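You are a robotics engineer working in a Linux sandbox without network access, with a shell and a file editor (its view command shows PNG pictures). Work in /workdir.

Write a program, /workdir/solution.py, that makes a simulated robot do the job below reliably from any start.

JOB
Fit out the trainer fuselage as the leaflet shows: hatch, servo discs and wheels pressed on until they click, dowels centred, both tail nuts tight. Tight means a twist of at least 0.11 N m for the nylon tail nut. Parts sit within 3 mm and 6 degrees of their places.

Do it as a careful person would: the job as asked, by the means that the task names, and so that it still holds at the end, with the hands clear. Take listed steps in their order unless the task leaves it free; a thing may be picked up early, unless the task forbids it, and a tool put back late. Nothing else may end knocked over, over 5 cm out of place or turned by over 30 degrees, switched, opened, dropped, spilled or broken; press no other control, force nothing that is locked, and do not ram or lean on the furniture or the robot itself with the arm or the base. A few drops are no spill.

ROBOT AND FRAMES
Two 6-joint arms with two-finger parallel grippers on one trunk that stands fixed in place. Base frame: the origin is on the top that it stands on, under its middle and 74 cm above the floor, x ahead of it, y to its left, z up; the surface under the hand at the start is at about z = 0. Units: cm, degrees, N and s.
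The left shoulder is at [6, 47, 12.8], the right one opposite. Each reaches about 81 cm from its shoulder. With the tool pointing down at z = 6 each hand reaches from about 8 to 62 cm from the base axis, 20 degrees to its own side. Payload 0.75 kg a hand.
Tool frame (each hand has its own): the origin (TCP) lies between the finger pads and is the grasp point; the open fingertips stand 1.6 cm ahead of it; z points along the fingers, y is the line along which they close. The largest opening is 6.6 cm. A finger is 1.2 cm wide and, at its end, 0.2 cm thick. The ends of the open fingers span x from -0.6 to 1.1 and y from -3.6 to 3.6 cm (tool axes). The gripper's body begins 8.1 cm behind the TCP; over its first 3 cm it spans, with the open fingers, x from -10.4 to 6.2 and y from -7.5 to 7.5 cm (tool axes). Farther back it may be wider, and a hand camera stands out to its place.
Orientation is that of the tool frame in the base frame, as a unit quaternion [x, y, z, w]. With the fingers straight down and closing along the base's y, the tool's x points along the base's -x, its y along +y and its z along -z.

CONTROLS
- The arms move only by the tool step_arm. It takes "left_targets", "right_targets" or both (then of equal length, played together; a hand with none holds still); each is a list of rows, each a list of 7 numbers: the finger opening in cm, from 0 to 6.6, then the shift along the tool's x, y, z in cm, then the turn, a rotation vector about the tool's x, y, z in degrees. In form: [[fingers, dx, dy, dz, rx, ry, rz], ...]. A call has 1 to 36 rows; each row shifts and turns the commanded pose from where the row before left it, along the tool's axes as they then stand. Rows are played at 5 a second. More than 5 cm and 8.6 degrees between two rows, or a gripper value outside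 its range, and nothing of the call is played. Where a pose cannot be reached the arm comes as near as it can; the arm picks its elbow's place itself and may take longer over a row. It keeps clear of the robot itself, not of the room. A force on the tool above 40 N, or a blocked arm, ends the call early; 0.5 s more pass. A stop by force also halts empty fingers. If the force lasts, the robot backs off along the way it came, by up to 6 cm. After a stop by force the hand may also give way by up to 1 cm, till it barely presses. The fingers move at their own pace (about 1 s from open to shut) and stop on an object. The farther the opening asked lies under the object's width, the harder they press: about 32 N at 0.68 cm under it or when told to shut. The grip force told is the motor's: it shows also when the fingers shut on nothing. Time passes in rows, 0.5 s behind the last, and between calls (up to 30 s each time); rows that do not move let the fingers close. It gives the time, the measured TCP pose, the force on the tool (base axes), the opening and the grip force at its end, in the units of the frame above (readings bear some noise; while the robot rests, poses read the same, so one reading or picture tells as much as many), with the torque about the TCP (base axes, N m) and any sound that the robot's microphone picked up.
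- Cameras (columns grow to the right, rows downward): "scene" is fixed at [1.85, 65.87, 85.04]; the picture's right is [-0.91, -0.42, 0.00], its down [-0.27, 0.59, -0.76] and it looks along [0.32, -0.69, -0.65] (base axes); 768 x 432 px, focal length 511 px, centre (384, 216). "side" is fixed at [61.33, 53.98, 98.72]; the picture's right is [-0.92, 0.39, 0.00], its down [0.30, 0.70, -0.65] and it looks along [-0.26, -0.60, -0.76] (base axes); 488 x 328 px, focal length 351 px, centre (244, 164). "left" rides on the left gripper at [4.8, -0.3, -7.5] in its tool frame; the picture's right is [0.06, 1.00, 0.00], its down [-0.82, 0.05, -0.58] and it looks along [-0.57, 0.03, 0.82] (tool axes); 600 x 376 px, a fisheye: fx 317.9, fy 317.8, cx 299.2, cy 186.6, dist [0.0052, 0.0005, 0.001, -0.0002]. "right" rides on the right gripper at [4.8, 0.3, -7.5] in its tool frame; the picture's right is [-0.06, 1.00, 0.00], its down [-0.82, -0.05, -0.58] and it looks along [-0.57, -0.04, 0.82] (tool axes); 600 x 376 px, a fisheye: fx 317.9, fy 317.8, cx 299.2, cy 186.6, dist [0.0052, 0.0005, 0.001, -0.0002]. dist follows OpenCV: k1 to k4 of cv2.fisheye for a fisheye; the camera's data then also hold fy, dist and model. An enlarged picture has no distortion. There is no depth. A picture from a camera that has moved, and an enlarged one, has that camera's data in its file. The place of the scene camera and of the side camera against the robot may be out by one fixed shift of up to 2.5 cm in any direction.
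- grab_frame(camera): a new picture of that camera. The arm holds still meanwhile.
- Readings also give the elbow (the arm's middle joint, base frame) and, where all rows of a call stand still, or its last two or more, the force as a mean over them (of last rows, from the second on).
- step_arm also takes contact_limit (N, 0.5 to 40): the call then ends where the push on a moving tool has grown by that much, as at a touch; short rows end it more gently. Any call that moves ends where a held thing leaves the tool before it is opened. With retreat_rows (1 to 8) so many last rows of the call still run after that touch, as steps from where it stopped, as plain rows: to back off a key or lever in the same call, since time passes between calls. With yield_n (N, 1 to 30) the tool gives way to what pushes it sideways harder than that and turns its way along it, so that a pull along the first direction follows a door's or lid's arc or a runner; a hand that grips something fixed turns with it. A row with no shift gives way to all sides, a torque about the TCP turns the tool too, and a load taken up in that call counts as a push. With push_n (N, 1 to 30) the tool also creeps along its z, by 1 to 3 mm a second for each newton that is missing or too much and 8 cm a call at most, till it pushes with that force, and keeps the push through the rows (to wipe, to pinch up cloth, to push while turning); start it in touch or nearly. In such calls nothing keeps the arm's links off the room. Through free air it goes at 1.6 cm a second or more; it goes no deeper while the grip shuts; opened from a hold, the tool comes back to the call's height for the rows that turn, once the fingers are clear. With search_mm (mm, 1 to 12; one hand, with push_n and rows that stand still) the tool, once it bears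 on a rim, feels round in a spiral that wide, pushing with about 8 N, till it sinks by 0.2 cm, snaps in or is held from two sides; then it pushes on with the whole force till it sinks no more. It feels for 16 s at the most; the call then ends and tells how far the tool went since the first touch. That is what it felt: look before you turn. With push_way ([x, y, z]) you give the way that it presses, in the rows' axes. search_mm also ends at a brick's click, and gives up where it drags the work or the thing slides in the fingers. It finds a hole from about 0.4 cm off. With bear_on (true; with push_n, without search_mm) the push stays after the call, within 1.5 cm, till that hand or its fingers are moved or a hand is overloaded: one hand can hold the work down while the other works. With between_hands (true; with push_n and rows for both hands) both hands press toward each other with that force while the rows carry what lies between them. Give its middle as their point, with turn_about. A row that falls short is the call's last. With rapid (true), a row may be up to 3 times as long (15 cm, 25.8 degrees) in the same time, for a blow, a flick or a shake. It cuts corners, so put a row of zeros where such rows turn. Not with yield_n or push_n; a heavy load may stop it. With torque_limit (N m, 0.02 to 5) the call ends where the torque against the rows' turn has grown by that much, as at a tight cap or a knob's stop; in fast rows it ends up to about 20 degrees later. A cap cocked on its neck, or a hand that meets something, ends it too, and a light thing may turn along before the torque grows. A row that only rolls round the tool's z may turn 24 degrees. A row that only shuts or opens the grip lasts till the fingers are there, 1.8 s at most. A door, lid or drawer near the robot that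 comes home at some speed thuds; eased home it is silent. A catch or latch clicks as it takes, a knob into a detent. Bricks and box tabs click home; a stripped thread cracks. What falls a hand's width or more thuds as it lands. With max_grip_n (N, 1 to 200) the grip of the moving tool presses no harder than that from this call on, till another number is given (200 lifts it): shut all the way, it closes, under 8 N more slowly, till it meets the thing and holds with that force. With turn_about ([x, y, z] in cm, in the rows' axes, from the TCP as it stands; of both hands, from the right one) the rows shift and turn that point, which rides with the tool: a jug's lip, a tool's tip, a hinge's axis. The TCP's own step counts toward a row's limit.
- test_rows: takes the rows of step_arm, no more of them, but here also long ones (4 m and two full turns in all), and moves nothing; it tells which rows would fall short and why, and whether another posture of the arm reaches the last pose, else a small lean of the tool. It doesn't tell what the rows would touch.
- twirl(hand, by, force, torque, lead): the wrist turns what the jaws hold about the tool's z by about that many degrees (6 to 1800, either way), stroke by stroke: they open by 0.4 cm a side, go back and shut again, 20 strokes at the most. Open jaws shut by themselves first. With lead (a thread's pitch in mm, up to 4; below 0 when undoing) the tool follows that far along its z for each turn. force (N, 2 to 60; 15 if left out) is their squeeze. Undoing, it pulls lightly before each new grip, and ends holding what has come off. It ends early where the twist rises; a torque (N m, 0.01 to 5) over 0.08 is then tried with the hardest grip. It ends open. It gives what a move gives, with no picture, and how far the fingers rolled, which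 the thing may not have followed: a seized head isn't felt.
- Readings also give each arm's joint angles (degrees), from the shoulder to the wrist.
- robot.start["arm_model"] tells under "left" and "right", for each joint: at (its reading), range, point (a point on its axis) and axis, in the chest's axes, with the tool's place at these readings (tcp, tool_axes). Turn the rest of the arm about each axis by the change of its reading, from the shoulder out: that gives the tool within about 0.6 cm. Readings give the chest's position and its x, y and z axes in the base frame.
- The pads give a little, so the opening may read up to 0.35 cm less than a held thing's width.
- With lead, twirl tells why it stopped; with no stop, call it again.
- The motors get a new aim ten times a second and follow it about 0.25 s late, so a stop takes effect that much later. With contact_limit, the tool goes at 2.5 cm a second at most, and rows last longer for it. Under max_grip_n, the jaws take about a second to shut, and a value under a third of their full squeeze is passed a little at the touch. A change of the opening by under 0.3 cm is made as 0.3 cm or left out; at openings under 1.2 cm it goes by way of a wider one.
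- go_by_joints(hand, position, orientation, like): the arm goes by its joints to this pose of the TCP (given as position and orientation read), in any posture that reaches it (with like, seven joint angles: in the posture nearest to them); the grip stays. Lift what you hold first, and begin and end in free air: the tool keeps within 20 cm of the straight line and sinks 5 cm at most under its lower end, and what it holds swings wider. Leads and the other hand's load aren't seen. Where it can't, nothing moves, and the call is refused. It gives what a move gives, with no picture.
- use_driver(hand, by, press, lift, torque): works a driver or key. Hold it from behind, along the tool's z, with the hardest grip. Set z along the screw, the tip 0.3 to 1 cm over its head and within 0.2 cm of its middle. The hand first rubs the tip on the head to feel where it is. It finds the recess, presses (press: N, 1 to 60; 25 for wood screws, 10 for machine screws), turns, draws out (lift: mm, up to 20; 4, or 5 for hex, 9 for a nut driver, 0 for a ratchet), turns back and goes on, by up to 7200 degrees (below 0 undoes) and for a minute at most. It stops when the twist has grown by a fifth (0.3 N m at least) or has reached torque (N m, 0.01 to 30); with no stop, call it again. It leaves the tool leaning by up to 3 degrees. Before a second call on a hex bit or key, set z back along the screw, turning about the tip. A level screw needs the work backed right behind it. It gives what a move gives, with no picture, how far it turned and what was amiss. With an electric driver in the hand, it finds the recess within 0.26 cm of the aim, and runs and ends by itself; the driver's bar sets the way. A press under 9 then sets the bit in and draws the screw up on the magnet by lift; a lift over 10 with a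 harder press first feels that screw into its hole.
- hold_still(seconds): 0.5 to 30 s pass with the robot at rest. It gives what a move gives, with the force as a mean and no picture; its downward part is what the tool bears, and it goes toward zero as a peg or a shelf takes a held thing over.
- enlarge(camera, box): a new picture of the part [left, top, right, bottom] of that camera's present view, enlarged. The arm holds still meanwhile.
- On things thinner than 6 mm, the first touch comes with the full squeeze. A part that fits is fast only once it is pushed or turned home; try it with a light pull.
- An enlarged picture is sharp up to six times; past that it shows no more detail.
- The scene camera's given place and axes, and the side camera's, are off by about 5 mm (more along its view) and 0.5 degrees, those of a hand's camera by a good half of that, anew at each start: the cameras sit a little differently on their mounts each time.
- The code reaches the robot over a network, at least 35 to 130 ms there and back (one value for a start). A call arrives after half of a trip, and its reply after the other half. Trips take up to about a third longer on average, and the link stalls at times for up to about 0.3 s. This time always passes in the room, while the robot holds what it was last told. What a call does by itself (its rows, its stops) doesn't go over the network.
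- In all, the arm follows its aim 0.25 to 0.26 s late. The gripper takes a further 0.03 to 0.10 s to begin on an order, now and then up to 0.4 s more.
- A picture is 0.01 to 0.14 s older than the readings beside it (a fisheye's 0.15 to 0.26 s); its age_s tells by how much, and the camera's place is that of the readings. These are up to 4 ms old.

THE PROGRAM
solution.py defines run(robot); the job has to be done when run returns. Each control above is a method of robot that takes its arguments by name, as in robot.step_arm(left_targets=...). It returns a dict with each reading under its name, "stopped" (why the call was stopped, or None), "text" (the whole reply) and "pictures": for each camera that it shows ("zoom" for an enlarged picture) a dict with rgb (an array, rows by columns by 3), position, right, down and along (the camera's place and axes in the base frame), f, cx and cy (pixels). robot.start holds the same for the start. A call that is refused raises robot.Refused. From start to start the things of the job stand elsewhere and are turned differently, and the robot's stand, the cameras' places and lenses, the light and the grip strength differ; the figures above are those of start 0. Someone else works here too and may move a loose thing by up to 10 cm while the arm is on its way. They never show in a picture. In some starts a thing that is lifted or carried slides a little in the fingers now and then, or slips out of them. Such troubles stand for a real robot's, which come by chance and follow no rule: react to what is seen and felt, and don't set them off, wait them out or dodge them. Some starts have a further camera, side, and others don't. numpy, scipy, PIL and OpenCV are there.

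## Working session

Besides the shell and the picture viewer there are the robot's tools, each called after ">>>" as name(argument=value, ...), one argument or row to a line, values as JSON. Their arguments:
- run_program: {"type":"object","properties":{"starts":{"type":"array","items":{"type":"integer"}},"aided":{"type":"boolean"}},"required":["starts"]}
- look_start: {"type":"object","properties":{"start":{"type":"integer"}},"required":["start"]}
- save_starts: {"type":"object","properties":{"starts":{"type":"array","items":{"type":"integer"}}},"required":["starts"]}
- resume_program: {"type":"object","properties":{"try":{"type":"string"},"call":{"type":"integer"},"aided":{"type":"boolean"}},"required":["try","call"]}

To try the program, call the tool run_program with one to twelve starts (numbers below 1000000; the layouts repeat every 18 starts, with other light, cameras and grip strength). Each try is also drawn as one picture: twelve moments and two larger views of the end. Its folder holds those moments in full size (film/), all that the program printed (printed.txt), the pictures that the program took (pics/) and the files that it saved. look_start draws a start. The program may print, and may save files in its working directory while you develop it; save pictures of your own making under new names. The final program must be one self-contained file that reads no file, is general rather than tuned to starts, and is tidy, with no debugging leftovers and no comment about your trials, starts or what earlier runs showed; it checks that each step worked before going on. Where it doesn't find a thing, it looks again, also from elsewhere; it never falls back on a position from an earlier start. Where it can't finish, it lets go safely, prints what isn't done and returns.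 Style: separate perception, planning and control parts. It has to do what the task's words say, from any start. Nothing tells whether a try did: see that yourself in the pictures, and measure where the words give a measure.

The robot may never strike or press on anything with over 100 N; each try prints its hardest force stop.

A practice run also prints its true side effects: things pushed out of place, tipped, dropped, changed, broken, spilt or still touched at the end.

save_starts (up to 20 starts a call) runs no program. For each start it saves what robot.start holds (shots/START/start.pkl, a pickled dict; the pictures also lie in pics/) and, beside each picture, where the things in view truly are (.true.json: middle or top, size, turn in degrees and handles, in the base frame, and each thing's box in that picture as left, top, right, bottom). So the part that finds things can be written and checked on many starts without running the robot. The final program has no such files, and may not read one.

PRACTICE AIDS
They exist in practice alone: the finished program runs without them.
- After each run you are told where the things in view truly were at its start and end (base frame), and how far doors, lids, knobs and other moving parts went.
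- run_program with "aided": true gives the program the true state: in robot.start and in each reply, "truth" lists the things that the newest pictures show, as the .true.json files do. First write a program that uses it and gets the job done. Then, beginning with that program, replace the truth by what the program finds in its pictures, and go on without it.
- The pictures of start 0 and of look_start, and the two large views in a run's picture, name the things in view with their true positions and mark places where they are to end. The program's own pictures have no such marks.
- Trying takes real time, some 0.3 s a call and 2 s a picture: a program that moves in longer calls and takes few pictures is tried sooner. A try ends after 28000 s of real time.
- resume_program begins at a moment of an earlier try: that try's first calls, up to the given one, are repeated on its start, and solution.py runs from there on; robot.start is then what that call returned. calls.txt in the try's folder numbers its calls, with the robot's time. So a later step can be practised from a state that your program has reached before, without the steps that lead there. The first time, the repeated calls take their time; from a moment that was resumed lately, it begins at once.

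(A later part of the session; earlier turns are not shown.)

```bash
cd /workdir && cat src/70_job.py
```

```text
# ======================================================================================================
# THE JOB
# ======================================================================================================
WIDE, CLOSE = [95, 0, 505, 10], [100, 0, 500, 200]
FUSELAGE_VIEWS = [("right", (-25, 2, 10)), ("right", (-50, 0, 10)), ("left", (-6, 2, 10))]
TABLE_VIEWS = [(14, -9), (15, 12), (14, 27), (-6, 22), (-26, 22), (-46, 21), (-65, 14), (-66, -2)]
APPROACH = ((1.5, 0), (0.8, 1), (0.2, 0.7))
NUT_TORQUE = 0.16


class Job:
    def __init__(self, robot):
        self.robot, self.calibration, self.scene = robot, Calibration(robot.start), Scene()
        self.planner = Planner(self.calibration, self.scene)
        self.hands = {side: Hand(robot, self.calibration, side) for side in SIDES}

    # ---- moving and looking
    def go(self, hand, joints, opening=None):
        hand.fingers = hand.fingers if opening is None else opening
        balls = hand.balls() if opening is None else np.vstack([hand.balls(), hand.balls(opening)])
        hand.travel(self.planner.route(hand.side, hand.joints, joints, balls, hand.load))

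    def park(self, hand):
        if np.abs(hand.joints - PARKED[hand.side]).max() > 5:
            self.go(hand, PARKED[hand.side])

    def move(self, hand, tool, opening=None):
        """Takes a tool to a pose, after sending the other arm home."""
        self.park(next(other for other in self.hands.values() if other is not hand))
        joints = self.calibration.joints(hand.side, tool)
        if np.isnan(joints).any():
            raise OutOfReach
        self.go(hand, joints, opening)

    def look(self, hand, box):
        return Sight(self.calibration, hand.side, hand.picture(box), hand.opening)

    def look_at(self, point, sides=SIDES, distance=38):
        side, tool = self.planner.view(np.array(point, float), distance, sides)
        self.move(self.hands[side], tool, MAX_OPENING)
        return self.look(self.hands[side], WIDE)

    # ---- finding things
    def find_fuselage(self):
        """Roughly from the fixed camera, then closely from each hand, which also shows where the hands truly are."""
        picture, known = Picture(self.robot.start["pictures"]["scene"]), False
        colouring = Colouring(picture, inverse(self.calibration.fuselage) @ picture.camera)
        self.calibration.move_fuselage(notice_fuselage(colouring, (24, 15, 20)))
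        for side, point in FUSELAGE_VIEWS:
            for ahead, distance in ((0, 34), (5, 40), (-5, 40)):
                sight = self.look_at(np.add(point, (ahead, 0, 0)), [side], distance)
                sight.fix_on_fingers()
                if not known:
                    self.calibration.move_fuselage(notice_fuselage(sight.colouring(), (9 + 2 * abs(ahead), 6 + abs(ahead), 4), sight.hand()))
                if sight.fix_on_fuselage():
                    known = True
                    break
            else:
                raise Trouble("the fuselage was not found")

    def views(self, places, sides=lambda x: SIDES):
        """Pictures of those of these places on the table that a hand's camera can get over."""
        for x, y in places:
            with contextlib.suppress(Trouble):
                sight = self.look_at((x, y, 0), sides(x))
                sight.fix_on_fuselage(self.scene.solids())
                yield sight

    def survey(self):
        self.find_fuselage()
        sights = list(self.views(TABLE_VIEWS, lambda x: ["left" if x > -15 else "right"]))
        self.scene.adopt([thing for sight in sights for thing in sight.candidates(KIT, as_laid_out=True)])

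    def update_from(self, sight):
        """Forgets the loose things that a picture should show and doesn't, and takes in the missing ones that it shows."""
        for thing in list(self.scene.loose):
            if sight.shows(thing) and sight.measure(thing, thing.leeway(0.2, 2), self.scene.solids(thing)).quality < 0.5:
                self.scene.loose.remove(thing)
        self.scene.adopt(sight.candidates([kind for kind in KIT if self.scene.missing(kind)]))

    def search(self, kind, last):
        """Looks for a missing thing: first where it was last, then farther and farther from there."""
        for sight in self.views([last, *sorted(TABLE_VIEWS, key=lambda view: np.linalg.norm(view - last))]):
            self.update_from(sight)
            if not self.scene.missing(kind):
                return

    def locate(self, hand, thing, leeway=0.4):
        """Measures from close by where a thing lies."""
        seen = self.look(hand, CLOSE).measure(thing, thing.leeway(leeway, 4), self.scene.solids(thing))
        if seen.quality < 0.52:
            raise Trouble("it is not where it was")
        thing.pose = seen.pose

    def examine(self, sight, plan):
        """Measures how a part sits in its seat."""
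        thing, seat = plan.thing, plan.seat
        leeway = doubt(0.2, 2.5, pose(thing.centre))
        if seat.second:
            thing.pose = seat.before(seat.shortfall(thing.pose)[0]) @ plan.seated
            leeway = doubt(0.03 + 0.35 * np.abs(seat.way), 0.4, pose(thing.centre))
        sight.fix_on_fuselage(self.scene.solids())
        seen = sight.measure(thing, leeway, self.scene.solids(thing))
        print(seat.name, "seen", seen.quality, "short, aside", *seat.shortfall(seen.pose), "angle", angle_between(seen.pose, plan.seated))  # DBG
        if seen.quality < (0.38 if seat.second else 0.45):
            raise Trouble("it is not where it was put")
        thing.pose = seen.pose

    # ---- picking up
    def take(self, hand, plan):
        thing, grip = plan.thing, plan.grip
        back = approach_distance(thing.kind, grip)
        self.move(hand, plan.pick(back), grip.open)
        thing.pose = plan.lying
        if plan.seat.holds(plan.lying):
            self.examine(self.look(hand, CLOSE), plan)
        else:
            self.locate(hand, thing)
        plan.lying = thing.pose
        way = plan.pick()[:3, 2]
        for before, trust in APPROACH:
            hand.creep(plan.pick(back - 2.2), way, before, trust)
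        if back > 4:
            hand.stroke(plan.pick(back - 2), plan.pick(1.2), 0.7)
        hand.creep(plan.pick(0.6), way, 0.05, 0.6)
        hand.creep(plan.pick(), way, 0)
        hand.grasp(thing, grip)
        print(thing.kind.name, "grip miss", hand.miss(plan.pick(), (0.3, 0, 1.6)), "width", hand.opening - grip.width, "tilt", 180 - lean(hand.tool), hand.side, hand.reply[hand.side + "_finger_force"])  # DBG

    def check_hold(self, hand, measure=True):
        """Takes a picture and measures in it how the load sits in the fingers."""
        sight = self.look(hand, CLOSE)
        if measure:
            held = sight.find_held(hand.load.kind, hand.hold, self.scene.solids(hand.load))
            print("held", held.quality, np.r_[(d := pose_twist(inverse(PADS) @ held.pose @ inverse(hand.hold) @ PADS))[:3], np.degrees(d[3:])])  # DBG
            hand.hold = held.pose if held.quality > 0.45 else hand.hold
            hand.unseen = hand.unseen + 1 if held.quality < 0.33 else 0
        sight.carried = placed(hand.load.kind.solids, hand.hold)
        return sight

    def make_room(self, thing, seat):
        """Swings the tailplane a step round on its stand, towards where the hand has room to grip it."""
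        hand = self.hands["right"]
        self.move(hand, shift(z=3) @ self.planner.nudge(thing, seat)[0], 3)
        self.locate(hand, thing)
        start, goal, due = self.planner.nudge(thing, seat)
        self.move(hand, shift(z=3) @ start, 0)
        for before, trust in (*APPROACH, (0, 0.5)):
            hand.creep(start, -UP, before, trust)
        print("nudging", thing.pose[:3, 3], heading(thing.pose), start[:3, 3], start[:3, 2], hand.miss(start, (0.3, 0, 1.6)))  # DBG
        hand.stroke(start, goal, 0.3)
        hand.stroke(goal, blend(goal, start, 0.3))
        thing.pose = due
        hand.trace([shift(z=4) @ hand.tool], 1)
        hand.set_fingers(3)
        self.locate(hand, thing, 0.7)
        print("dragged to", thing.pose[:3, 3], heading(thing.pose), "due", due[:3, 3], heading(due))  # DBG

    # ---- putting in
    def insertion(self, hand, plan):
        return (Mounting if plan.seat in AXLES else Insertion)(self, hand, plan)

    def back_off(self, hand, distance):
        hand.trace(self.planner.withdrawal(hand.side, hand.tool, hand.balls(), distance), 1)

    def let_go(self, hand):
        """Opens fingers that are shut or hold something, and draws them back."""
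        if hand.load:
            hand.release()
        if hand.fingers == 0:
            with contextlib.suppress(Trouble):
                hand.set_fingers(hand.opening + 1.3)
                self.back_off(hand, 4)

    def inspect(self, hand, plan):
        """Whether the part that was just let go is seen to sit in its place; if it doesn't show, it is looked at from above."""
        seat = plan.seat
        for distance in (0, 22, 30):
            with contextlib.suppress(Trouble):
                self.examine(self.look_at(plan.thing.centre, SIDES, distance) if distance else self.look(hand, CLOSE), plan)
                short, aside = seat.shortfall(plan.thing.pose)
                if seat.clicks:
                    return hand.clicked() and np.hypot(short, aside) < 0.6
                return aside < 0.3 and abs(short - seat.short) < (0.2 if seat.second else 0.3)
        raise Trouble("it is not where it was put")

    def put_back(self, hand, plan):
        """Draws the load out of its seat and lays it where it came from."""
        short, aside = plan.seat.shortfall(hand.tool @ hand.hold)
        if -1 < short < plan.seat.clear + 0.3 and aside < 1.5:
            with contextlib.suppress(Trouble):
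                self.insertion(hand, plan).draw_out()
        spot = Seat.spot(plan.thing.kind, plan.lying)
        for _ in range(2):
            with contextlib.suppress(Trouble):
                if hand.load:
                    Insertion(self, hand, Plan(0, plan.side, plan.grip, plan.thing, plan.lying, spot, spot.pose)).carry_out()

    # ---- tightening
    def wind(self, hand, tools, entry):
        """Turns a nut stroke by stroke through these tool poses; tells whether it stopped the hand three times running."""
        self.move(hand, tools[entry] @ shift(z=-2.5), NUT_OPENING)
        self.look(hand, CLOSE).fix_on_fuselage(self.scene.solids())
        for before, trust in (*APPROACH, (0, 0.5)):
            hand.creep(tools[entry], tools[entry][:3, 2], before, trust)
        marks, stops = np.linspace(0, len(tools) - 1, int(len(tools) / 1.5) + 2), 0
        path = np.array([np.interp(marks, np.arange(len(tools)), joint) for joint in self.calibration.joints(hand.side, tools).T]).T
        reached = lambda: np.linalg.norm(path - hand.joints, axis=1).argmin()
        print("swing", len(tools), entry, tools[0][:3, 2], tools[-1][:3, 2])  # DBG
        for stroke in range(800 // (len(tools) - 3)):
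            hand.follow(path[max(reached(), 1)::-1], NUT_OPENING)
            if stroke and not stops:
                hand.bias = np.clip(hand.bias + 0.5 * (hand.joints - path[0]), -1.5, 1.5)
            miss = hand.miss(tools[0], (0.3, 0, 1.2)) @ tools[0][:3, :3]  # DBG
            try:
                hand.follow(path, 0, torque_limit=NUT_TORQUE)
                stops = 0
            except Stopped:
                stops += 1
            print("stroke", stroke, miss, reached(), "of", len(path), hand.opening, -hand.reply[hand.side + "_moment"][2], (hand.reply["stopped"] or "")[:60], hand.sounds)  # DBG
            if hand.opening < 1:
                raise Trouble("the fingers missed it")
            if stops > 2:
                return True
        return False

    def is_down(self, hand, nut, seat):
        sight = self.look(hand, CLOSE)
        sight.fix_on_fuselage(self.scene.solids())
        seen = sight.measure(nut, doubt([0.02, 0.02, 0.3], 0.3, pose(nut.centre)), self.scene.solids(nut))
        print(seat.name, "strokes done, seen", seen.quality, seen.pose[:3, 3] - seat.pose[:3, 3])  # DBG
        return seen.quality > 0.4 and seat.shortfall(seen.pose)[0] < 0.4

    def tighten(self, nut, seat):
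        """Winds a nut on till it is tight and seen to be down, with another stroke after each that fails."""
        for side, tools, entry in itertools.islice(self.planner.swings(nut, seat), 4):
            hand = self.hands[side]
            try:
                tight = self.wind(hand, tools, entry)
                hand.set_fingers(NUT_OPENING)
                self.back_off(hand, 3)
                if tight and self.is_down(hand, nut, seat):
                    return
            except Trouble as trouble:
                print(seat.name, "TROUBLE", trouble)  # DBG
                self.let_go(hand)
        raise Trouble("it did not come tight")

    # ---- the steps
    def next_plan(self, seat):
        """The next move that brings a part nearer to this seat."""
        if self.scene.missing(seat.kind):
            self.search(seat.kind, seat.pose[:2, 3] + (0, 15))
        things = [thing for thing in self.scene.loose if thing.kind is seat.kind]
        if not things:
            raise Trouble("it was not found")
        covered = [thing for thing in self.planner.covered(seat) if thing.kind is NUT] if seat.kind is TAILPLANE else []
        plan = covered and self.planner.relay(covered[0], SEATS[15])
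        return plan or self.planner.choose([thing for thing in things if seat.holds(thing.pose)] or things, seat)

    def carry_out(self, plan):
        hand = self.hands[plan.side]
        hand.sounds = ""
        self.take(hand, plan)
        if not plan.seat.holds(plan.lying):
            self.scene.traces.append(Thing(plan.thing.kind, plan.lying))
            hand.trace(self.planner.lift(hand.side, hand.tool, hand.balls(), plan.thing), 0.9)
            self.check_hold(hand)
        self.insertion(hand, plan).carry_out()
        return self.inspect(hand, plan)

    def find_again(self, thing):
        if thing in self.scene.loose:
            self.scene.loose.remove(thing)
        self.search(thing.kind, thing.centre[:2])

    def recover(self, plan):
        """Frees the hand after a trouble, and finds the part again; tells whether it is in its place after all."""
        hand, thing = self.hands[plan.side], plan.thing
        self.planner.setbacks.append((plan.side, plan.put() if hand.load else plan.pick()))
        if hand.load and not plan.seat.holds(plan.lying) and not hand.clicked():
            self.put_back(hand, plan)
        self.let_go(hand)
        if plan.seat.holds(thing.pose):
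            with contextlib.suppress(Trouble):
                return self.inspect(hand, plan)
        self.find_again(thing)
        return False

    def free_tailplane(self, seat):
        thing = next(thing for thing in self.scene.loose if thing.kind is TAILPLANE)
        try:
            self.make_room(thing, seat)
        except Trouble as trouble:
            print(seat.name, "TROUBLE", trouble)  # DBG
            self.let_go(self.hands["right"])
            self.find_again(thing)

    def fit_part(self, seat):
        """Fits a part in its seat, in a limited number of moves."""
        for _ in range(12):
            plan = self.next_plan(seat)
            if plan is None and seat.kind is TAILPLANE:
                self.free_tailplane(seat)
                continue
            if plan is None:
                raise Trouble("no grip reaches both the part and its place")
            try:
                placed_well = self.carry_out(plan)
            except Trouble as trouble:
                print(seat.name, "TROUBLE", trouble, "at", plan.thing.centre, "from", apply(plan.lying, plan.thing.kind.centre))  # DBG
                placed_well = self.recover(plan)
            if placed_well and plan.seat is seat:
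                plan.thing.pose = plan.seated
                self.scene.loose.remove(plan.thing)
                self.scene.fitted.append(plan.thing)
                return plan.thing
            if plan.seat is seat:  # DBG
                print(seat.name, "NOT SEATED")  # DBG
        raise Trouble("it would not go into its place")

    def do_step(self, seat):
        thing = self.fit_part(seat)
        if seat.kind is NUT:
            self.tighten(thing, seat)

    def clear_hands(self):
        for hand in self.hands.values():
            self.let_go(hand)
            with contextlib.suppress(Trouble):
                self.park(hand)


def run(robot):
    job, left_to_do = Job(robot), list(SEATS)
    try:
        job.survey()
        for seat in SEATS:
            job.do_step(seat)
            left_to_do.remove(seat)
        print("Done: all parts are fitted and both tail nuts are tight.")
    except Trouble as trouble:
        print(f"Stopped at the {left_to_do[0].name}: {trouble}. Not done: {', '.join(seat.name for seat in left_to_do)}.")
    job.clear_hands()
```

```bash
cd /workdir && cat src/54_plan.py
```

```text
# ======================================================================================================
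# PLANNING: grasps, views and routes
# ======================================================================================================
PARKED = {"left": np.array([0, -28, 104, 0, 100, 0.0]), "right": np.array([15, -28, 104, 0, 100, 0.0])}
SKINS = {kind: skin(kind.solids, 0.4 + kind.radius / 15) for kind in KIT}


class Trouble(Exception):
    """Something did not go as planned."""


class Stopped(Trouble):
    """The robot ended a move early."""


class OutOfReach(Trouble):
    def __init__(self):
        super().__init__("out of reach")


class Plan:
    """A hand and a grip, with the poses that the part is deemed to have where it lies and where it goes."""

    def __init__(self, cost, side, grip, thing, lying, seat, seated):
        self.cost, self.side, self.grip = cost, side, grip
        self.thing, self.lying, self.seat, self.seated = thing, lying, seat, seated

    def pick(self, back=0.0):
        return self.lying @ self.grip.tool @ shift(z=-back)

    def put(self):
        return self.seated @ self.grip.tool


def approach_distance(kind, grip):
    """How far the tool has to draw back for its fingertips to be well clear of the part."""
    points = apply(inverse(grip.tool), SKINS[kind][:, :3])
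    return 1.6 - points[np.abs(points[:, 0]) < 2, 2].min() + 2.5


def touching_distance(room, tool, balls, way):
    """How far back along a way a tool has to be for it only just to touch something."""
    back = 4.0
    for step in 2 * 0.5 ** np.arange(8):
        back += step if room.gap(moved_balls(pose(-back * way) @ tool, balls), 0.1) <= 0 else -step
    return back


class Planner:
    def __init__(self, calibration, scene):
        self.calibration, self.scene, self.setbacks = calibration, scene, []

    def trunk(self, margin=0.0):
        """The robot's mast and the feet of its arms."""
        rods = [((0, 0), 5.8, 9), ((0, 0), 2.6, 110)]
        rods += [(arm.shoulder[:2], *size) for arm in self.calibration.arms.values() for size in ((11.3, 7.5), (8.5, 15))]
        return placed([rod(radius + margin, "z", centre, (0, top + margin), "black", sides=16) for centre, radius, top in rods],
                      inverse(self.calibration.fuselage))

    def room(self, without=None, table=0.0, stands=True):
        """Everything in the way; the table may be deemed lower."""
        return Room(placed(BENCH[:1], shift(z=table)) + BENCH[1:] + FUSELAGE.solids + self.scene.solids(without, stands) + self.trunk())

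    def slack(self, side, tools):
        """Degrees left to the joints' limits; the elbow's nearness to the end wall counts as such a limit."""
        arm, joints = self.calibration.arms[side], self.calibration.joints(side, tools)
        way, raised = np.radians(joints[..., 0] - heading(self.calibration.fuselage)), np.radians(joints[..., 1])
        reach = np.minimum(*[(30 * np.sin(raised) + ahead * np.cos(raised)) * np.cos(way) for ahead in (0, 6)])
        room = apply(inverse(self.calibration.fuselage), arm.shoulder)[0] + reach - 2 * np.abs(np.sin(way)) - 4.2 - END_WALL
        return np.fmin(arm.slack(joints), 3 + 8 * (room - 0.3))

    def costs(self, room, stations, openings, least):
        """For each hand the cost of each row of tool poses, by their nearness to joint limits, things and setbacks."""
        slack = {side: self.slack(side, stations).min(-1) for side in SIDES}
        tightness, trunk = np.full(len(stations), np.inf), Room(self.trunk(1.5))
        for index in np.nonzero(np.maximum(*slack.values()) > 3)[0]:
            gap = 1.0
            for tool in stations[index]:
                gap = room.hand_gap(tool, openings[index], gap) if gap > least else gap
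            if gap > least:
                tightness[index] = 3 * (1 - gap) ** 3 + 6 * trunk.hand_gap(stations[index, 0], openings[index], 0) ** 2
        costs = {side: tightness + np.where(s > 3, (np.maximum(28 - s, 0) / 11) ** 2, np.inf) for side, s in slack.items()}
        for side, tool in self.setbacks:
            costs[side] += 3 * np.exp(-np.sum(((stations[:, 0] - tool) * [2, 2, 2, 0.25]) ** 2, axis=(1, 2)))
        return costs

    def grip_costs(self, kind, where, room, stations, opening, least):
        """For each hand and grip, the cost and the best of the poses that the part may be deemed to have."""
        poses, grips = where @ likenesses(kind), GRIPS[kind]
        tools = np.array([stations(like @ grip.tool, grip) for grip in grips for like in poses])
        costs = self.costs(room, tools, np.repeat([opening(grip) for grip in grips], len(poses)), least)
        steep = np.degrees(np.arccos(np.clip(-tools[:, 0, 2, 2], -1, 1))) / 90
        costs = {side: (cost + steep ** 2).reshape(len(grips), -1) for side, cost in costs.items()}
        return {side: (cost.min(1), poses[cost.argmin(1)]) for side, cost in costs.items()}

    def pick_costs(self, thing, where):
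        backs = {grip: approach_distance(thing.kind, grip) for grip in GRIPS[thing.kind]}
        stations = lambda tool, grip: [tool, tool @ shift(z=-1.5), tool @ shift(z=-backs[grip]), shift(z=3) @ tool]
        return self.grip_costs(thing.kind, where, self.room(thing, table=-0.8), stations, lambda grip: grip.open, 0.1)

    def seat_costs(self, seat):
        if seat in AXLES:
            entry = lambda tool, grip: [seat.before(seat.depth) @ tool]
            costs = self.grip_costs(WHEEL, seat.pose, self.room(), entry, lambda grip: grip.width, -0.6)
            hub_free = [grip.width > WHEEL_RADIUS for grip in GRIPS[WHEEL]]
            return {side: (np.where(hub_free, cost, np.inf), poses) for side, (cost, poses) in costs.items()}
        stations = lambda tool, grip: [*(seat.before(before) @ tool for before in (seat.short, seat.depth, seat.clear)),
                                       seat.before(seat.short) @ tool @ shift(z=-2.5)]
        return self.grip_costs(seat.kind, seat.pose, self.room(table=-0.8), stations, lambda grip: grip.loose, -0.12)

    @staticmethod
    def join(thing, picks, seat, seats):
        """The best way to take a thing to a seat with one grip."""
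        plans = [Plan(picks[side][0][n] + seats[side][0][n] + grip.cost, side, grip, thing, picks[side][1][n], seat, seats[side][1][n])
                 for side in SIDES for n, grip in enumerate(GRIPS[thing.kind])]
        return min(plans, key=lambda plan: plan.cost)

    def choose(self, things, seat):
        """The best plan for one of these things; it may take the thing to another spot for a new grip first."""
        seats, picks = self.seat_costs(seat), {thing: self.pick_costs(thing, thing.pose) for thing in things}
        best = min((self.join(thing, picks[thing], seat, seats) for thing in things), key=lambda plan: plan.cost)
        if best.cost > 9:
            thing = min(things, key=lambda t: min(cost.min() for cost, _ in picks[t].values()))
            best = self.relay(thing, seat, best.cost - 3) or best
        return best if np.isfinite(best.cost) else None

    def relay(self, thing, seat, least=np.inf):
        """A plan to move a thing to a spot from which it is easily taken to its seat."""
        picks, seats, best = self.pick_costs(thing, thing.pose), self.seat_costs(seat), None
        enough = 2.5 + sum(min(cost.min() for cost, _ in costs.values()) for costs in (picks, seats))
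        for spot in self.free_spots(thing, 30):
            first = self.join(thing, picks, spot, self.seat_costs(spot))
            if first.cost < least:
                total = first.cost + self.join(thing, self.pick_costs(thing, spot.pose), seat, seats).cost
                if total < least:
                    best, least = first, total
            if least < enough:
                break
        return best

    def covered(self, seat):
        """The loose things that will be hard to get at once a seat above them is filled."""
        roof = Room(placed(seat.kind.solids, shift(z=-seat.pose[2, 3]) @ seat.pose))
        return [thing for thing in self.scene.loose
                if thing.kind is not seat.kind and roof.gap(moved_balls(thing.pose, SKINS[thing.kind]), 6) < 6]

    def free_spots(self, thing, count):
        """Places on the table or, for a thing that comes on a stand, those that others like it have left."""
        if thing.kind.stand:
            return [Seat.spot(thing.kind, trace.pose) for trace in self.scene.traces
                    if trace.kind is thing.kind and not any(trace.overlaps(other) for other in self.scene.loose)]
        room, spots = self.room(thing, table=-9), []
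        for number, (x, y, turn) in enumerate(RANDOM.uniform((-35, 11, -70), (10, 32, 70), (20 * count, 3))):
            spot, gap = Seat.spot(thing.kind, shift(x, y) @ spin("z", turn)), 3 if number < 10 * count else 1.5
            if len(spots) < count and room.gap(moved_balls(spot.pose, SKINS[thing.kind]), gap) >= gap:
                spots.append(spot)
        return spots

    def nudge(self, thing, seat):
        """How the right hand's shut fingertips can swing one end of the tailplane a step round on its stand, to where there
        is room to grip it: their first and last poses, and the pose that the tailplane is then due to have."""
        seats, room, plate, stands = self.seat_costs(seat), self.room(thing), Room(thing.solids()), Room(self.scene.stands)
        swung = lambda end, distance: (thing.pose @ shift(y=-end * RIB_Y) @ spin("z", -end * np.degrees(distance / (RIB_Y + 10)))
                                       @ shift(y=end * RIB_Y))
        steady = lambda where: all(stands.gap(moved_balls(where, np.array([[x, 0, -1.65, 0]])), 1) < 0 for x in (-1.5, 0.8))
        options = [(self.join(thing, self.pick_costs(thing, swung(end, distance)), seat, seats).cost + 0.5 * abs(distance), end, distance)
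                   for end in (1, -1) for distance in (-3.6, -2.6, -1.6, 1.6, 2.6, 3.6, 4.6) if steady(swung(end, distance))]
        for cost, end, distance in sorted(options):
            way, step, stations = np.sign(distance) * thing.pose[:3, 0], min(abs(distance), 2.2), []
            for poke in POKES:
                tool = thing.pose @ shift(y=10 * end) @ poke.tool
                touch = pose(-touching_distance(plate, tool, hand_balls(0), way) * way) @ tool
                stations.append([pose(move) @ touch for move in (-0.35 * way, step * way + 0.15 * UP, 3 * UP - 0.35 * way)])
            costs = self.costs(room, np.array(stations), np.zeros(len(POKES)), 0.2)["right"] + [poke.cost for poke in POKES]
            if np.isfinite(cost + costs.min()):
                return *stations[costs.argmin()][:2], swung(end, np.sign(distance) * step)
        raise Trouble("it lies where no hand can get at it")

    def swings(self, nut, seat):
        """Clockwise strokes that there is room for round a nut, the best first: the hand, its tool poses, and which of
        these is best to come in by."""
        room, found = self.room(nut), []
        for side, grip in itertools.product(SIDES, GRIPS[NUT]):
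            tools = np.array([shift(z=0.1) @ seat.pose @ spin("z", -yaw) @ grip.tool for yaw in range(0, 360, 5)])
            joints = self.calibration.joints(side, tools)
            smooth = np.abs(joints - np.roll(joints, 1, 0)).max(1) < 14
            free = [fine and room.hand_gap(tool, NUT_OPENING, 0.3) > 0.2 for tool, fine in zip(tools, smooth & (self.slack(side, tools) > 4))]
            counts = [min(np.argmin(np.roll(free, -first)), 25) for first in range(len(tools))]
            if max(counts) > 4:
                found.append((max(counts) - 3 * grip.cost, side, np.roll(tools, -np.argmax(counts), 0)[:max(counts)]))
        for _, side, tools in sorted(found, key=lambda option: -option[0]):
            slacks = self.slack(side, tools @ shift(z=-2.5))
            yield side, tools, np.argmax([min(slack / 20, room.hand_gap(tool, NUT_OPENING, 1)) for tool, slack in zip(tools, slacks)])

    def margin(self, room, side, tool, opening):
        """How far the hand is from things or, by a like measure, from the arm's limits."""
        reach = min(0.55, (self.slack(side, tool) + 8) / 45)
        return room.gap(moved_balls(tool, FINE_BODY_BALLS), room.gap(moved_balls(tool, hand_balls(opening, FINE_FINGER_BALLS)), reach))

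    def poise(self, room, side, tool, point, opening, like, spread):
        """Turns a tool about one of its points, no more than is needed to give it room. The search begins with turns
        of about `spread` degrees from the pose `like`."""
        leaning = lambda turn: tool @ pose(point) @ pose(turn=turn_matrix(np.radians(turn))) @ pose(-point)
        cost = lambda turn: np.sum((turn / (60, 50, 40)) ** 2) - self.margin(room, side, leaning(turn), opening)
        turns = np.degrees(turn_vector(inverse(tool) @ like)) + spread * RANDOM.normal(size=(8 * spread ** 2, 3))
        turn = min(turns, key=cost)
        for size in (2, -1):
            simplex = turn + size * np.vstack([np.zeros(3), turn_matrix(RANDOM.normal(size=3))])
            turn = minimize(cost, turn, method="Nelder-Mead", options=dict(initial_simplex=simplex, xatol=0.15, fatol=0.01)).x
        return leaning(turn)

    def view(self, point, distance, sides=SIDES):
        """A hand and a tool pose whose camera looks down on a point."""
        room, options = self.room(), []
        for side in sides:
            outward = point - apply(inverse(self.calibration.fuselage), self.calibration.arms[side].shoulder)
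            for swing, tilt, share in itertools.product((0, -45, 45, -90, 90), range(-10, 51, 10), (1, 0.8)):
                turn = spin("z", np.degrees(np.arctan2(outward[1], outward[0])) + swing) @ spin("y", 180 - tilt)
                tool = pose(point) @ turn @ shift(-4.8, 0, 7.5 - share * distance)
                slack = self.slack(side, tool)
                if slack > 5:
                    options.append(((tilt / 30) ** 2 + abs(swing) / 90 + 4 * (1 - share) + 5 / slack, side, tool))
        for _, side, tool in sorted(options, key=lambda option: option[0]):
            if self.gap(room, side, self.calibration.joints(side, tool), hand_balls(MAX_OPENING), 2.5) >= 2.5:
                return side, tool
        raise Trouble("no view of that place")

    def gap(self, room, side, joints, balls, most):
        links = self.calibration.links(side, joints)
        most = room.gap(moved_balls(links[-1], balls), most)
        return room.gap(arm_balls(links), room.gap(moved_balls(links[-1], BODY_BALLS), most))

    def freest(self, room, side, start, ways, balls):
        """The first of these ways from pose to pose that takes the hand no nearer to things, or else the best of them."""
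        now, ranks = min(self.gap(room, side, self.calibration.joints(side, start), balls, 1) - 0.1, 0.6), []
        for way in ways:
            poses = [blend(first, last, share) for first, last in zip([start, *way], way) for share in (0.25, 0.5, 0.75, 1)]
            path = self.calibration.joints(side, np.array(poses))
            if self.calibration.arms[side].slack(path).min() > -4:
                ranks.append((min(self.gap(room, side, joints, balls, now) for joints in path), way))
                if ranks[-1][0] >= now:
                    return way
        return max(ranks, key=lambda rank: rank[0], default=(0, [start]))[1]

    def lift(self, side, tool, balls, thing):
        """Straight up or, from under something, a little way up and then out to a side."""
        ways = [[(0, 0, 3.5)], [(0, 0, 2.5)], [(0, 0, 1.5)]]
        ways[2:2] = [[(0, 0, 0.7), (x, y, 0.8), (x, y, 3)] for x, y, _ in circling(UP, np.repeat([1.5, 3], 8), 45)]
        return self.freest(self.room(thing, -9, False), side, tool, [[pose(move) @ tool for move in way] for way in ways], balls)

    def withdrawal(self, side, tool, balls, distance):
        ways = [[goal] for share in (1, 0.6, 0.3) for goal in (tool @ shift(z=-share * distance), shift(z=share * distance) @ tool)]
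        return self.freest(self.room(), side, tool, ways, balls)

    def route(self, side, start, goal, balls, without=None):
        """Joint readings from start to goal by a few corners; the margin to things grows from both ends."""
        room, arm = self.room(without), self.calibration.arms[side]
        ends = [(joints, self.gap(room, side, joints, balls, 3)) for joints in (start, goal)]

        def free(first, last, margin):
            count = int(arm.sweep(first, last) / 1.2) + 2
            for joints in np.linspace(first, last, count)[np.argsort(np.arange(count) * 0.618 % 1)]:
                wanted = min(margin, *(gap - 0.15 + 0.08 * margin * arm.sweep(joints, end) for end, gap in ends))
                if self.gap(room, side, joints, balls, wanted) < wanted - 1e-6:
                    return False
            return True

        def branches(path, margin):
            end = path[-1]
            moves = [np.array([0, -lift, fold * lift, 0, (1 - fold) * lift * level, 0])
                     for lift in (5, 10, 17, 25, 35) for fold, level in ((0, 0), (0.5, 0), (0, 1))]
            moves += list(RANDOM.normal((0, -12, 0, 0, 0, 0), (9, 8, 12, 8, 12, 12), (70, 6)) * np.linspace(1, 0.2, 70)[:, None])
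            found = (path + [end + move] for move in moves
                     if arm.slack(end + move) > min(3, arm.slack(end)) and free(end, end + move, margin))
            return list(itertools.islice(found, 12))

        trees = [[start]], [[goal]]
        for margin, afresh in ((2.5, True), (1.5, True), (0.8, True), (0.3, True), (0.3, False), (0.3, False)):
            if afresh and free(start, goal, margin):
                return [start, goal]
            trees = [tree[:1] + [longer for path in (tree[:1] if afresh else tree[-3:]) for longer in branches(path, margin)]
                     for tree in trees]
            pairs = sorted(itertools.product(*trees), key=lambda p: sum(map(arm.sweep, p[0] + p[1][::-1], p[0][1:] + p[1][::-1])))
            for first, last in pairs[::1 + len(pairs) // 300]:
                if free(first[-1], last[-1], margin):
                    return first + last[::-1]
        raise Trouble("no free route")
```

```bash
cd /workdir && cat src/60_hand.py src/65_insert.py
```

```text
# ======================================================================================================
# CONTROL: one arm. Its soft joints sag, and trail their aims by an amount that depends on the way they last went.
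# ======================================================================================================
def signs(values):
    return np.where(values > 0, 1, -1)


class Hand:
    SOFTNESS = np.array([0.68, 0.26, 0.24, 1.1, 0.45, 2.8])  # degrees for a newton metre

    def __init__(self, robot, calibration, side):
        self.robot, self.calibration, self.side, self.arm = robot, calibration, side, calibration.arms[side]
        self.ways, self.bias, self.fingers = np.zeros(6), np.zeros(6), MAX_OPENING
        self.load, self.hold, self.span, self.unseen = None, None, 0.0, 0
        self.sounds, self.command, self.aim = "", None, None
        self.read(robot.start)

    def read(self, reply):
        self.reply, self.joints = reply, self.arm.solve(read_pose(reply, self.side))
        self.opening = reply[self.side + "_gripper_width"]
        self.sounds += str(reply.get("heard") or "")
        if self.load and self.opening < self.span - min(0.8, 0.6 * self.span):
            self.release()
            raise Trouble("it slipped out of the fingers")
        if reply.get("stopped"):
            raise Stopped(reply["stopped"])

    def grasp(self, thing, grip):
        self.set_fingers(0)
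        if abs(self.opening - grip.width + 0.15) > 0.4 or self.opening < 0.15:
            raise Trouble("the fingers missed it")
        self.load, self.hold, self.span, self.unseen = thing, grip.squared(inverse(self.tool) @ thing.pose), self.opening, 0

    def release(self):
        self.load.pose, self.load = self.tool @ self.hold, None

    @property
    def tool(self):
        return self.calibration.tool(self.side, self.joints)

    def balls(self, opening=None):
        fingers = hand_balls(self.opening if opening is None else opening)
        return np.vstack([fingers, moved_balls(self.hold, SKINS[self.load.kind])]) if self.load else fingers

    def lag(self, joints, ways):
        upper, fore, hand = np.sin(np.radians([joints[1] + self.arm.bend, joints[1] + joints[2], joints[1] + joints[2] + joints[4]]))
        sag = np.array([0, 0.8 * upper + 0.65 * fore + 0.15 * hand, 0.52 * fore + 0.35 * hand, 0, 0.2 * hand, 0])
        return sag + self.bias - ways * np.array([0.34, 0.17 + 0.47 * abs(sag[1]), 0.45, 0.15, 0.15, 0.2])

    def order(self, control, command, **arguments):
        """Makes a call that leaves the robot with this commanded pose, unless it ends early."""
        try:
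            reply = control(**arguments)
        except self.robot.Refused:
            raise OutOfReach
        short = "out of reach" in reply["text"]
        self.command = None if short or reply.get("stopped") else command
        self.read(reply)
        if short:
            raise OutOfReach

    def commanded(self):
        """The pose last commanded; after a move that ended early, the arm is told afresh to stay where it is."""
        if self.command is None:
            with contextlib.suppress(Stopped, OutOfReach):
                self.send(self.joints)
        return read_pose(self.reply, self.side) if self.command is None else self.command

    def send(self, joints):
        """Has the joints go straight to these readings, which is the most exact way to make a short move."""
        self.aim, goal = joints, self.arm.tool(joints - self.lag(joints, self.ways))
        self.order(self.robot.go_by_joints, goal, hand=self.side, position=goal[:3, 3].tolist(),
                   orientation=Rotation.from_matrix(goal[:3, :3]).as_quat().tolist(), like=self.reply[self.side + "_joint angles"])

    def play(self, poses, **options):
        """Sends poses (as the robot reads them) in rows."""
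        stops = [self.commanded()]
        for start, goal in zip(stops + poses, poses):
            count = int(max(np.linalg.norm(goal[:3, 3] - start[:3, 3]) / 4.8, angle_between(start, goal) / 8.3)) + 1
            stops += [blend(start, goal, n / count) for n in range(1, count + 1)]
        for first in range(0, len(stops) - 1, 36):
            some = stops[first:first + 37]
            steps = [inverse(start) @ goal for start, goal in zip(some, some[1:])]
            rows = [[float(v) for v in (self.fingers, *step[:3, 3], *np.degrees(turn_vector(step)))] for step in steps]
            self.order(self.robot.step_arm, some[-1], **{self.side + "_targets": rows}, **options)

    def turn_to(self, before, after):
        self.ways = np.where(np.abs(after - before) > 0.02, signs(after - before), self.ways)

    def follow(self, path, opening=None, **options):
        """Has the joints themselves follow a path of readings and come to rest; the fingers may be set first."""
        here = self.commanded()
        poses, self.fingers = ([], self.fingers) if opening is None else ([here], opening)
        for before, after in zip(path, path[1:]):
            self.turn_to(before, after)
            poses.append(self.arm.tool(after - self.lag(after, self.ways)))
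        self.aim = path[-1]
        self.play(poses + poses[-1:], **options)

    def travel(self, corners):
        """Goes by way of corners in joint space, slowly near both ends."""
        marks = np.r_[0, np.cumsum([self.arm.sweep(*pair) for pair in zip(corners, corners[1:])])]
        stops = [0.0]
        while stops[-1] < marks[-1]:
            stops.append(stops[-1] + min(3.6, 1.2 + 0.5 * stops[-1], 0.7 + 0.35 * (marks[-1] - stops[-1])))
        stops = np.array(stops) * marks[-1] / max(stops[-1], 1e-9)
        self.follow(np.array([np.interp(stops, marks, joint) for joint in np.transpose(corners)]).T)

    def line(self, start, goal, step):
        count = int(max(np.linalg.norm(goal[:3, 3] - start[:3, 3]), angle_between(start, goal) / 4) / step) + 1
        path = self.calibration.joints(self.side, np.array([blend(start, goal, n / count) for n in range(count + 1)]))
        if np.isnan(path).any():
            raise OutOfReach
        return path

    def trace(self, poses, step=0.6):
        """Moves the tool through free air, in straight lines from pose to pose."""
        self.follow(np.vstack([self.line(start, goal, step)[bool(n):] for n, (start, goal) in enumerate(zip([self.tool, *poses], poses))]))

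    def stroke(self, start, goal, step=0.4, **options):
        """Goes on from where the tool has homed in, perhaps into touch."""
        self.follow(self.line(start, goal, step), **options)

    def step(self, goal):
        """Goes on to a pose close to the one last aimed at."""
        joints = self.calibration.joints(self.side, goal)
        if np.isnan(joints).any():
            raise OutOfReach
        self.turn_to(self.aim, joints)
        self.send(joints)

    def miss(self, goal, point):
        return apply(self.tool, point) - apply(goal, point)

    def creep(self, goal, way, before, trust=0.5):
        self.creep_along(lambda back: pose(-back * way) @ goal, before, trust)

    def creep_along(self, course, before, trust=0.5, run_up=1.6):
        """One step of an approach on which each joint keeps turning one way; `course` gives the poses by their distance
        from the goal. `trust` is how much of the step's error is put down to the joints' lag; with none, the joints
        take up their places for the approach."""
        back = min(before, 0.25 + (before - 0.25) * (run_up - 0.25) / 1.35) if before > 0.25 else before
        onward, end, *backs = self.calibration.joints(self.side, np.array([course(d) for d in (-0.2, 0, back, back / 2)]))
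        near = next((joints for joints in backs if self.arm.slack(joints) > -4), end)
        ways, start = signs(onward - end), self.joints
        aim = near if before < 0.3 else end - ways * np.maximum(ways * (end - near), 0.4 * back)
        if np.isnan(aim + onward).any():
            raise OutOfReach
        self.ways = ways if trust or before < 0.3 else signs(aim - start)
        self.send(aim)
        if before > 0:
            told = (self.ways * (self.joints - start) > 0.08) | (self.ways * (aim - self.joints) > 0)
            self.bias = np.clip(self.bias + (trust or 0.7) * told * (self.joints - aim), -1.5, 1.5)

    def push(self, goals, point, forces):
        """Aims so far beyond poses that the tool, held there at one of its points, pushes with these forces in turn."""
        path, poses = self.calibration.joints(self.side, np.broadcast_to(goals, (len(forces), 4, 4))), []
        if np.isnan(path).any():
            raise OutOfReach
        for before, joints, force in zip([path[0], *path], path, forces @ self.calibration.fuselage[:3, :3].T):
            self.turn_to(before, joints)
            torque = np.r_[force, np.cross(apply(self.arm.tool(joints), point), force)] @ np.degrees(self.arm.twists(joints)) / 100
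            poses.append(self.arm.tool(joints - self.lag(joints, self.ways) + self.SOFTNESS * torque))
        self.play(poses)

    def wiggle(self, goal, point, way, force, nudge):
        """Pushes along `way` while nudging the tool round and round, so that friction does not keep it from giving way."""
        nudges = circling(way, nudge * np.array([0, 0.5, 1, 1, 1, 1, 1, 0.75, 0.4, 0, 0]), 72)
        here, onward = self.calibration.joints(self.side, np.array([goal, pose(0.2 * way) @ goal]))
        self.ways = np.nan_to_num(np.tanh((onward - here) / 0.1))
        self.push(goal, point, np.outer(np.minimum(1, 0.4 + 0.2 * np.arange(11)), force * way) + nudges)

    def rub(self, goal, point, way, force, reach):
        """Slides the tool round in a widening spiral, and back to its middle, while it pushes along `way`."""
        moves = circling(way, reach * np.r_[0, np.linspace(0.25, 1, 31), 0.6, 0.3, 0, 0], 30)
        self.push(np.array([pose(move) @ goal for move in moves]), point, np.outer(np.ones(len(moves)), force * way))

    def set_fingers(self, opening, **options):
        self.fingers = float(np.clip(opening, 0, MAX_OPENING))
        self.play([self.commanded()], **options)

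    def picture(self, box):
        reply = self.robot.enlarge(camera=self.side, box=box)
        self.sounds += str(reply.get("heard") or "")
        return reply["pictures"]["zoom"]

    def clicked(self):
        return "snap" in self.sounds or "click" in self.sounds


# ======================================================================================================
# CONTROL: putting a part in
# ======================================================================================================
class Insertion:
    """Brings the load of a hand home. Distances are reckoned back from the part's place, against the seat's way."""
    NUDGE = 4

    def __init__(self, job, hand, plan):
        self.job, self.hand, self.plan, self.seat, self.way = job, hand, plan, plan.seat, plan.seat.way
        self.offset, self.clear, hand.sounds = np.eye(4), plan.seat.clear, ""

    def tool(self, before):
        return self.offset @ self.seat.before(before) @ self.plan.seated @ inverse(self.hand.hold)

    @property
    def point(self):
        return self.hand.hold[:3, 3]

    @property
    def short(self):
        return -self.hand.miss(self.tool(0), self.point) @ self.way

    def wiggle(self, goal, point, force):
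        self.hand.wiggle(goal, point, self.way, force, self.NUDGE)

    def take_bearings(self, measure_hold=True):
        self.job.check_hold(self.hand, measure_hold).fix_on_fuselage(self.job.scene.solids(self.hand.load))
        if self.hand.unseen > 2 and self.seat in SEATS:
            raise Trouble("it is not in the hand as it was")

    def carry_out(self):
        hand, seat = self.hand, self.seat
        if not seat.holds(hand.tool @ hand.hold):
            self.come_near()
            self.enter(seat.gate)
        if seat.second and self.short > seat.second.before - 0.6:
            self.thread(seat.second)
        if seat.depth > 0.6:
            self.advance(seat.short)
        for _ in range(4):
            if seat.second and 0.06 < abs(self.short) < 1:
                hand.creep(self.tool(-0.5 * self.short), np.sign(self.short) * self.way, 0)
        print(seat.name, "short", self.short, hand.sounds)  # DBG
        for _ in range(2):
            if seat.clicks and not hand.clicked() and self.short < 0.75:
                self.press(self.point)
        if seat.clicks and not hand.clicked() and self.short > 0.45:
            raise Trouble("it sticks")
        hand.release()
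        hand.set_fingers(self.plan.grip.loose)
        self.leave()

    def come_near(self):
        self.job.move(self.hand, self.tool(self.clear))
        self.take_bearings()

    def leave(self):
        self.job.back_off(self.hand, approach_distance(self.seat.kind, self.plan.grip))

    def draw_out(self):
        self.hand.trace([self.seat.before(self.clear - self.short) @ self.hand.tool])

    def enter(self, gate):
        """Finds the way through a gate, aiming a little differently each time that it fails."""
        hand, seat, aims = self.hand, self.seat, Aims(self.seat, gate)
        points = apply(inverse(self.plan.seated) @ seat.pose, gate.points)
        misses = lambda: hand.miss(self.tool(gate.before), apply(hand.hold, points))
        creep = lambda *step: hand.creep_along(lambda back: self.tool(gate.before + back), *step, run_up=self.clear - gate.before)
        for attempt in range(8):
            self.offset = aims.best()
            for _ in range(3):
                for before, trust in ((1.6, 0), (1.1, 1), (0.65, 0.7)):
                    creep(before, trust)
                self.take_bearings()
                creep(0.25)
                if np.linalg.norm(np.cross(misses().mean(0), self.way)) < 0.8 * gate.capture:
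                    break
            self.offset = globals().get("MISAIM", lambda s, a: np.eye(4))(seat, attempt) @ self.offset  # DBG
            creep(-0.15)
            tried, tip = hand.tool @ hand.hold @ inverse(seat.before(gate.before) @ self.plan.seated), apply(hand.hold, points.mean(0))
            print(seat.name, "try", attempt, "miss", misses().mean(0))  # DBG
            if gate.before < 0.6:
                if not seat.clicks or self.snap_on(tip, 0.4 + 0.04 * attempt):
                    return
            else:
                creep(-0.55)
                for last in (False, True):
                    if min(misses() @ self.way) > 0.3:
                        self.take_bearings()
                    if min(misses() @ self.way) > 0.3:
                        return
                    if not last:
                        self.wiggle(self.tool(self.short), tip, 5)
                        creep(-0.7)
                        print("wiggled", misses().mean(0))  # DBG
            aims.rule_out(tried)
        raise Trouble("it does not go in")

    def snap_on(self, tip, most):
        """Feels a shallow part into its seat, and presses it only if it has sunk to less than `most` short."""
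        hand, entered = self.hand, self.seat.depth - 0.15
        self.wiggle(self.tool(entered), tip, 4)
        print("light", hand.miss(self.tool(0), tip), hand.sounds)  # DBG
        if self.short > entered + 0.05:
            hand.rub(self.tool(self.short - 0.05), tip, self.way, 3, 0.26)
            self.wiggle(self.tool(entered), tip, 4)
            print("rubbed", hand.miss(self.tool(0), tip), hand.sounds)  # DBG
        if self.short < most:
            self.press(tip)
        if self.short < -0.3 and not hand.clicked():
            raise Trouble("it found nothing to hold it")
        return hand.clicked()

    def press(self, point):
        """Pushes harder and harder till a click is heard, and lets up again."""
        short = self.short
        for share in (0.45, 0.72, 1):
            try:
                if not self.hand.clicked():
                    short = min(short, self.short + 0.1)
                    self.wiggle(self.tool(short), point, share * self.seat.clicks)
                    print("press", share, self.hand.miss(self.tool(0), point), self.hand.reply[self.hand.side + "_force"], self.hand.sounds)  # DBG
            except Stopped:
                print("press stopped", share, self.hand.reply["stopped"], self.hand.miss(self.tool(0), point), self.hand.sounds)  # DBG
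                break
        self.hand.push(self.tool(short), point, np.outer([4, 0, 0], self.way))

    def advance(self, end):
        """Goes on in short strokes for as long as the load follows; tells whether it got to the end."""
        for _ in range(8):
            now = self.short
            if now < end + 0.15:
                break
            goal = max(now - 1.5, end - 0.05)
            self.hand.stroke(self.tool(now), self.tool(goal))
            if self.short > goal + 0.3:
                self.wiggle(self.tool(self.short), self.point, 5)
                print("stuck", now, goal, self.short)  # DBG
            if self.short > now - 0.1:
                break
        return self.short < end + 0.3

    def thread(self, gate):
        """Finds the second hole for a rod that is through the first. The rod tips in the fingers as the hand rises and
        sinks, so its end is rubbed up and down the far wall."""
        hand, aims = self.hand, Aims(self.seat, gate)
        if not self.advance(gate.before + 0.9):
            raise Trouble("it sticks in the first hole")
        for attempt in range(6):
            self.offset = aims.best()
            hand.stroke(hand.tool, self.tool(gate.before + 1.2))
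            self.take_bearings(measure_hold=False)
            hand.stroke(hand.tool, self.tool(gate.before - 0.65), 0.3)
            wall = self.short
            print("thread", attempt, hand.miss(self.tool(gate.before), self.point))  # DBG
            for rise in np.interp(np.arange(1, 25), (0, 6, 18, 24), (0, -0.42, 0.42, 0)) if wall > gate.before - 0.4 else ():
                hand.step(shift(z=rise) @ self.tool(wall - 0.5))
                print("  scan", round(rise, 2), hand.miss(self.tool(gate.before), self.point), hand.reply[hand.side + "_force"])  # DBG
                if self.short < wall - 0.28:
                    break
            if self.short < max(wall - 0.28, gate.before - 0.4):
                self.offset = shift(z=hand.miss(self.tool(self.short), self.point)[2]) @ self.offset
                if self.advance(gate.before - 1.1):
                    return
            aims.rule_out(self.offset)
        raise Trouble("it does not find the second hole")


class Mounting(Insertion):
    """Slides a wheel onto its axle. The wheel can swivel between the fingers, so the hand turns about the mouth of
    its hub, as it goes, to wherever there is room."""
    NUDGE = 0

    def __init__(self, job, hand, plan):
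        super().__init__(job, hand, plan)
        self.room, self.leans = job.planner.room(hand.load), {}
        self.lay_course()

    @property
    def mouth(self):
        return apply(self.hand.hold @ inverse(self.plan.seated) @ self.seat.pose, self.seat.gate.points[0])

    def poise(self, tool, like, spread=2):
        return self.job.planner.poise(self.room, self.hand.side, tool, self.mouth, self.hand.opening + 0.15, like, spread)

    def lay_course(self):
        """Finds the turn of the hand at some places along the axle's line, and the best of them to come down at."""
        tool, merits, self.course_hold = self.plan.put() @ spin("y", 6), {}, self.hand.hold
        for before in (0, 0.5, 1, 1.6, 2.5, 3.8, 5.2):
            tool = self.poise(super().tool(before), tool, 2 if before else 6)
            margin = self.job.planner.margin(self.room, self.hand.side, tool, self.hand.opening + 0.15)
            footing = self.room.gap(moved_balls(self.seat.before(before) @ self.seat.pose, SKINS[WHEEL]), 0.1)
            self.leans[before] = turn_vector(inverse(self.plan.put()) @ tool)
            merits[before] = min(margin, 0.4) + footing - 0.02 * abs(before - 3.6)
            print("lean", before, np.degrees(turn_vector(inverse(self.plan.put()) @ tool)), margin, footing)  # DBG
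        self.clear = max((2.5, 3.8, 5.2), key=merits.get)

    def take_bearings(self, measure_hold=True):
        super().take_bearings(measure_hold)
        if angle_between(self.hand.hold, self.course_hold) > 4 and self.short > self.seat.depth:
            self.lay_course()

    def tool(self, before):
        """At first the mouth is kept on the axle's line; once the axle squares the wheel up, its middle is."""
        leaning = [np.interp(before, list(self.leans), angles) for angles in np.transpose(list(self.leans.values()))]
        turn = self.plan.put()[:3, :3] @ turn_matrix(leaning)
        anchor = self.point + np.clip((before - self.seat.depth + 1) / 0.7, 0, 1) * (self.mouth - self.point)
        return pose(apply(super().tool(before), anchor) - turn @ anchor, turn)

    def upward(self, tool):
        """Poses that lead from this one up into the open."""
        poses = [tool]
        for _ in range(3):
            poses.append(self.poise(shift(z=1.2) @ poses[-1], poses[-1], 1))
        return poses

    def come_near(self):
        self.job.move(self.hand, self.upward(self.tool(self.clear))[-1])
        self.take_bearings()
        self.hand.trace(self.upward(self.tool(self.clear))[::-1])
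        print("down", self.hand.miss(self.tool(self.clear), self.mouth), self.hand.reply[self.hand.side + "_force"])  # DBG

    def leave(self):
        self.hand.trace(self.upward(self.hand.tool))

    def draw_out(self):
        self.hand.trace([self.tool(before) for before in self.leans if self.short < before < self.clear] + self.upward(self.tool(self.clear)))
```

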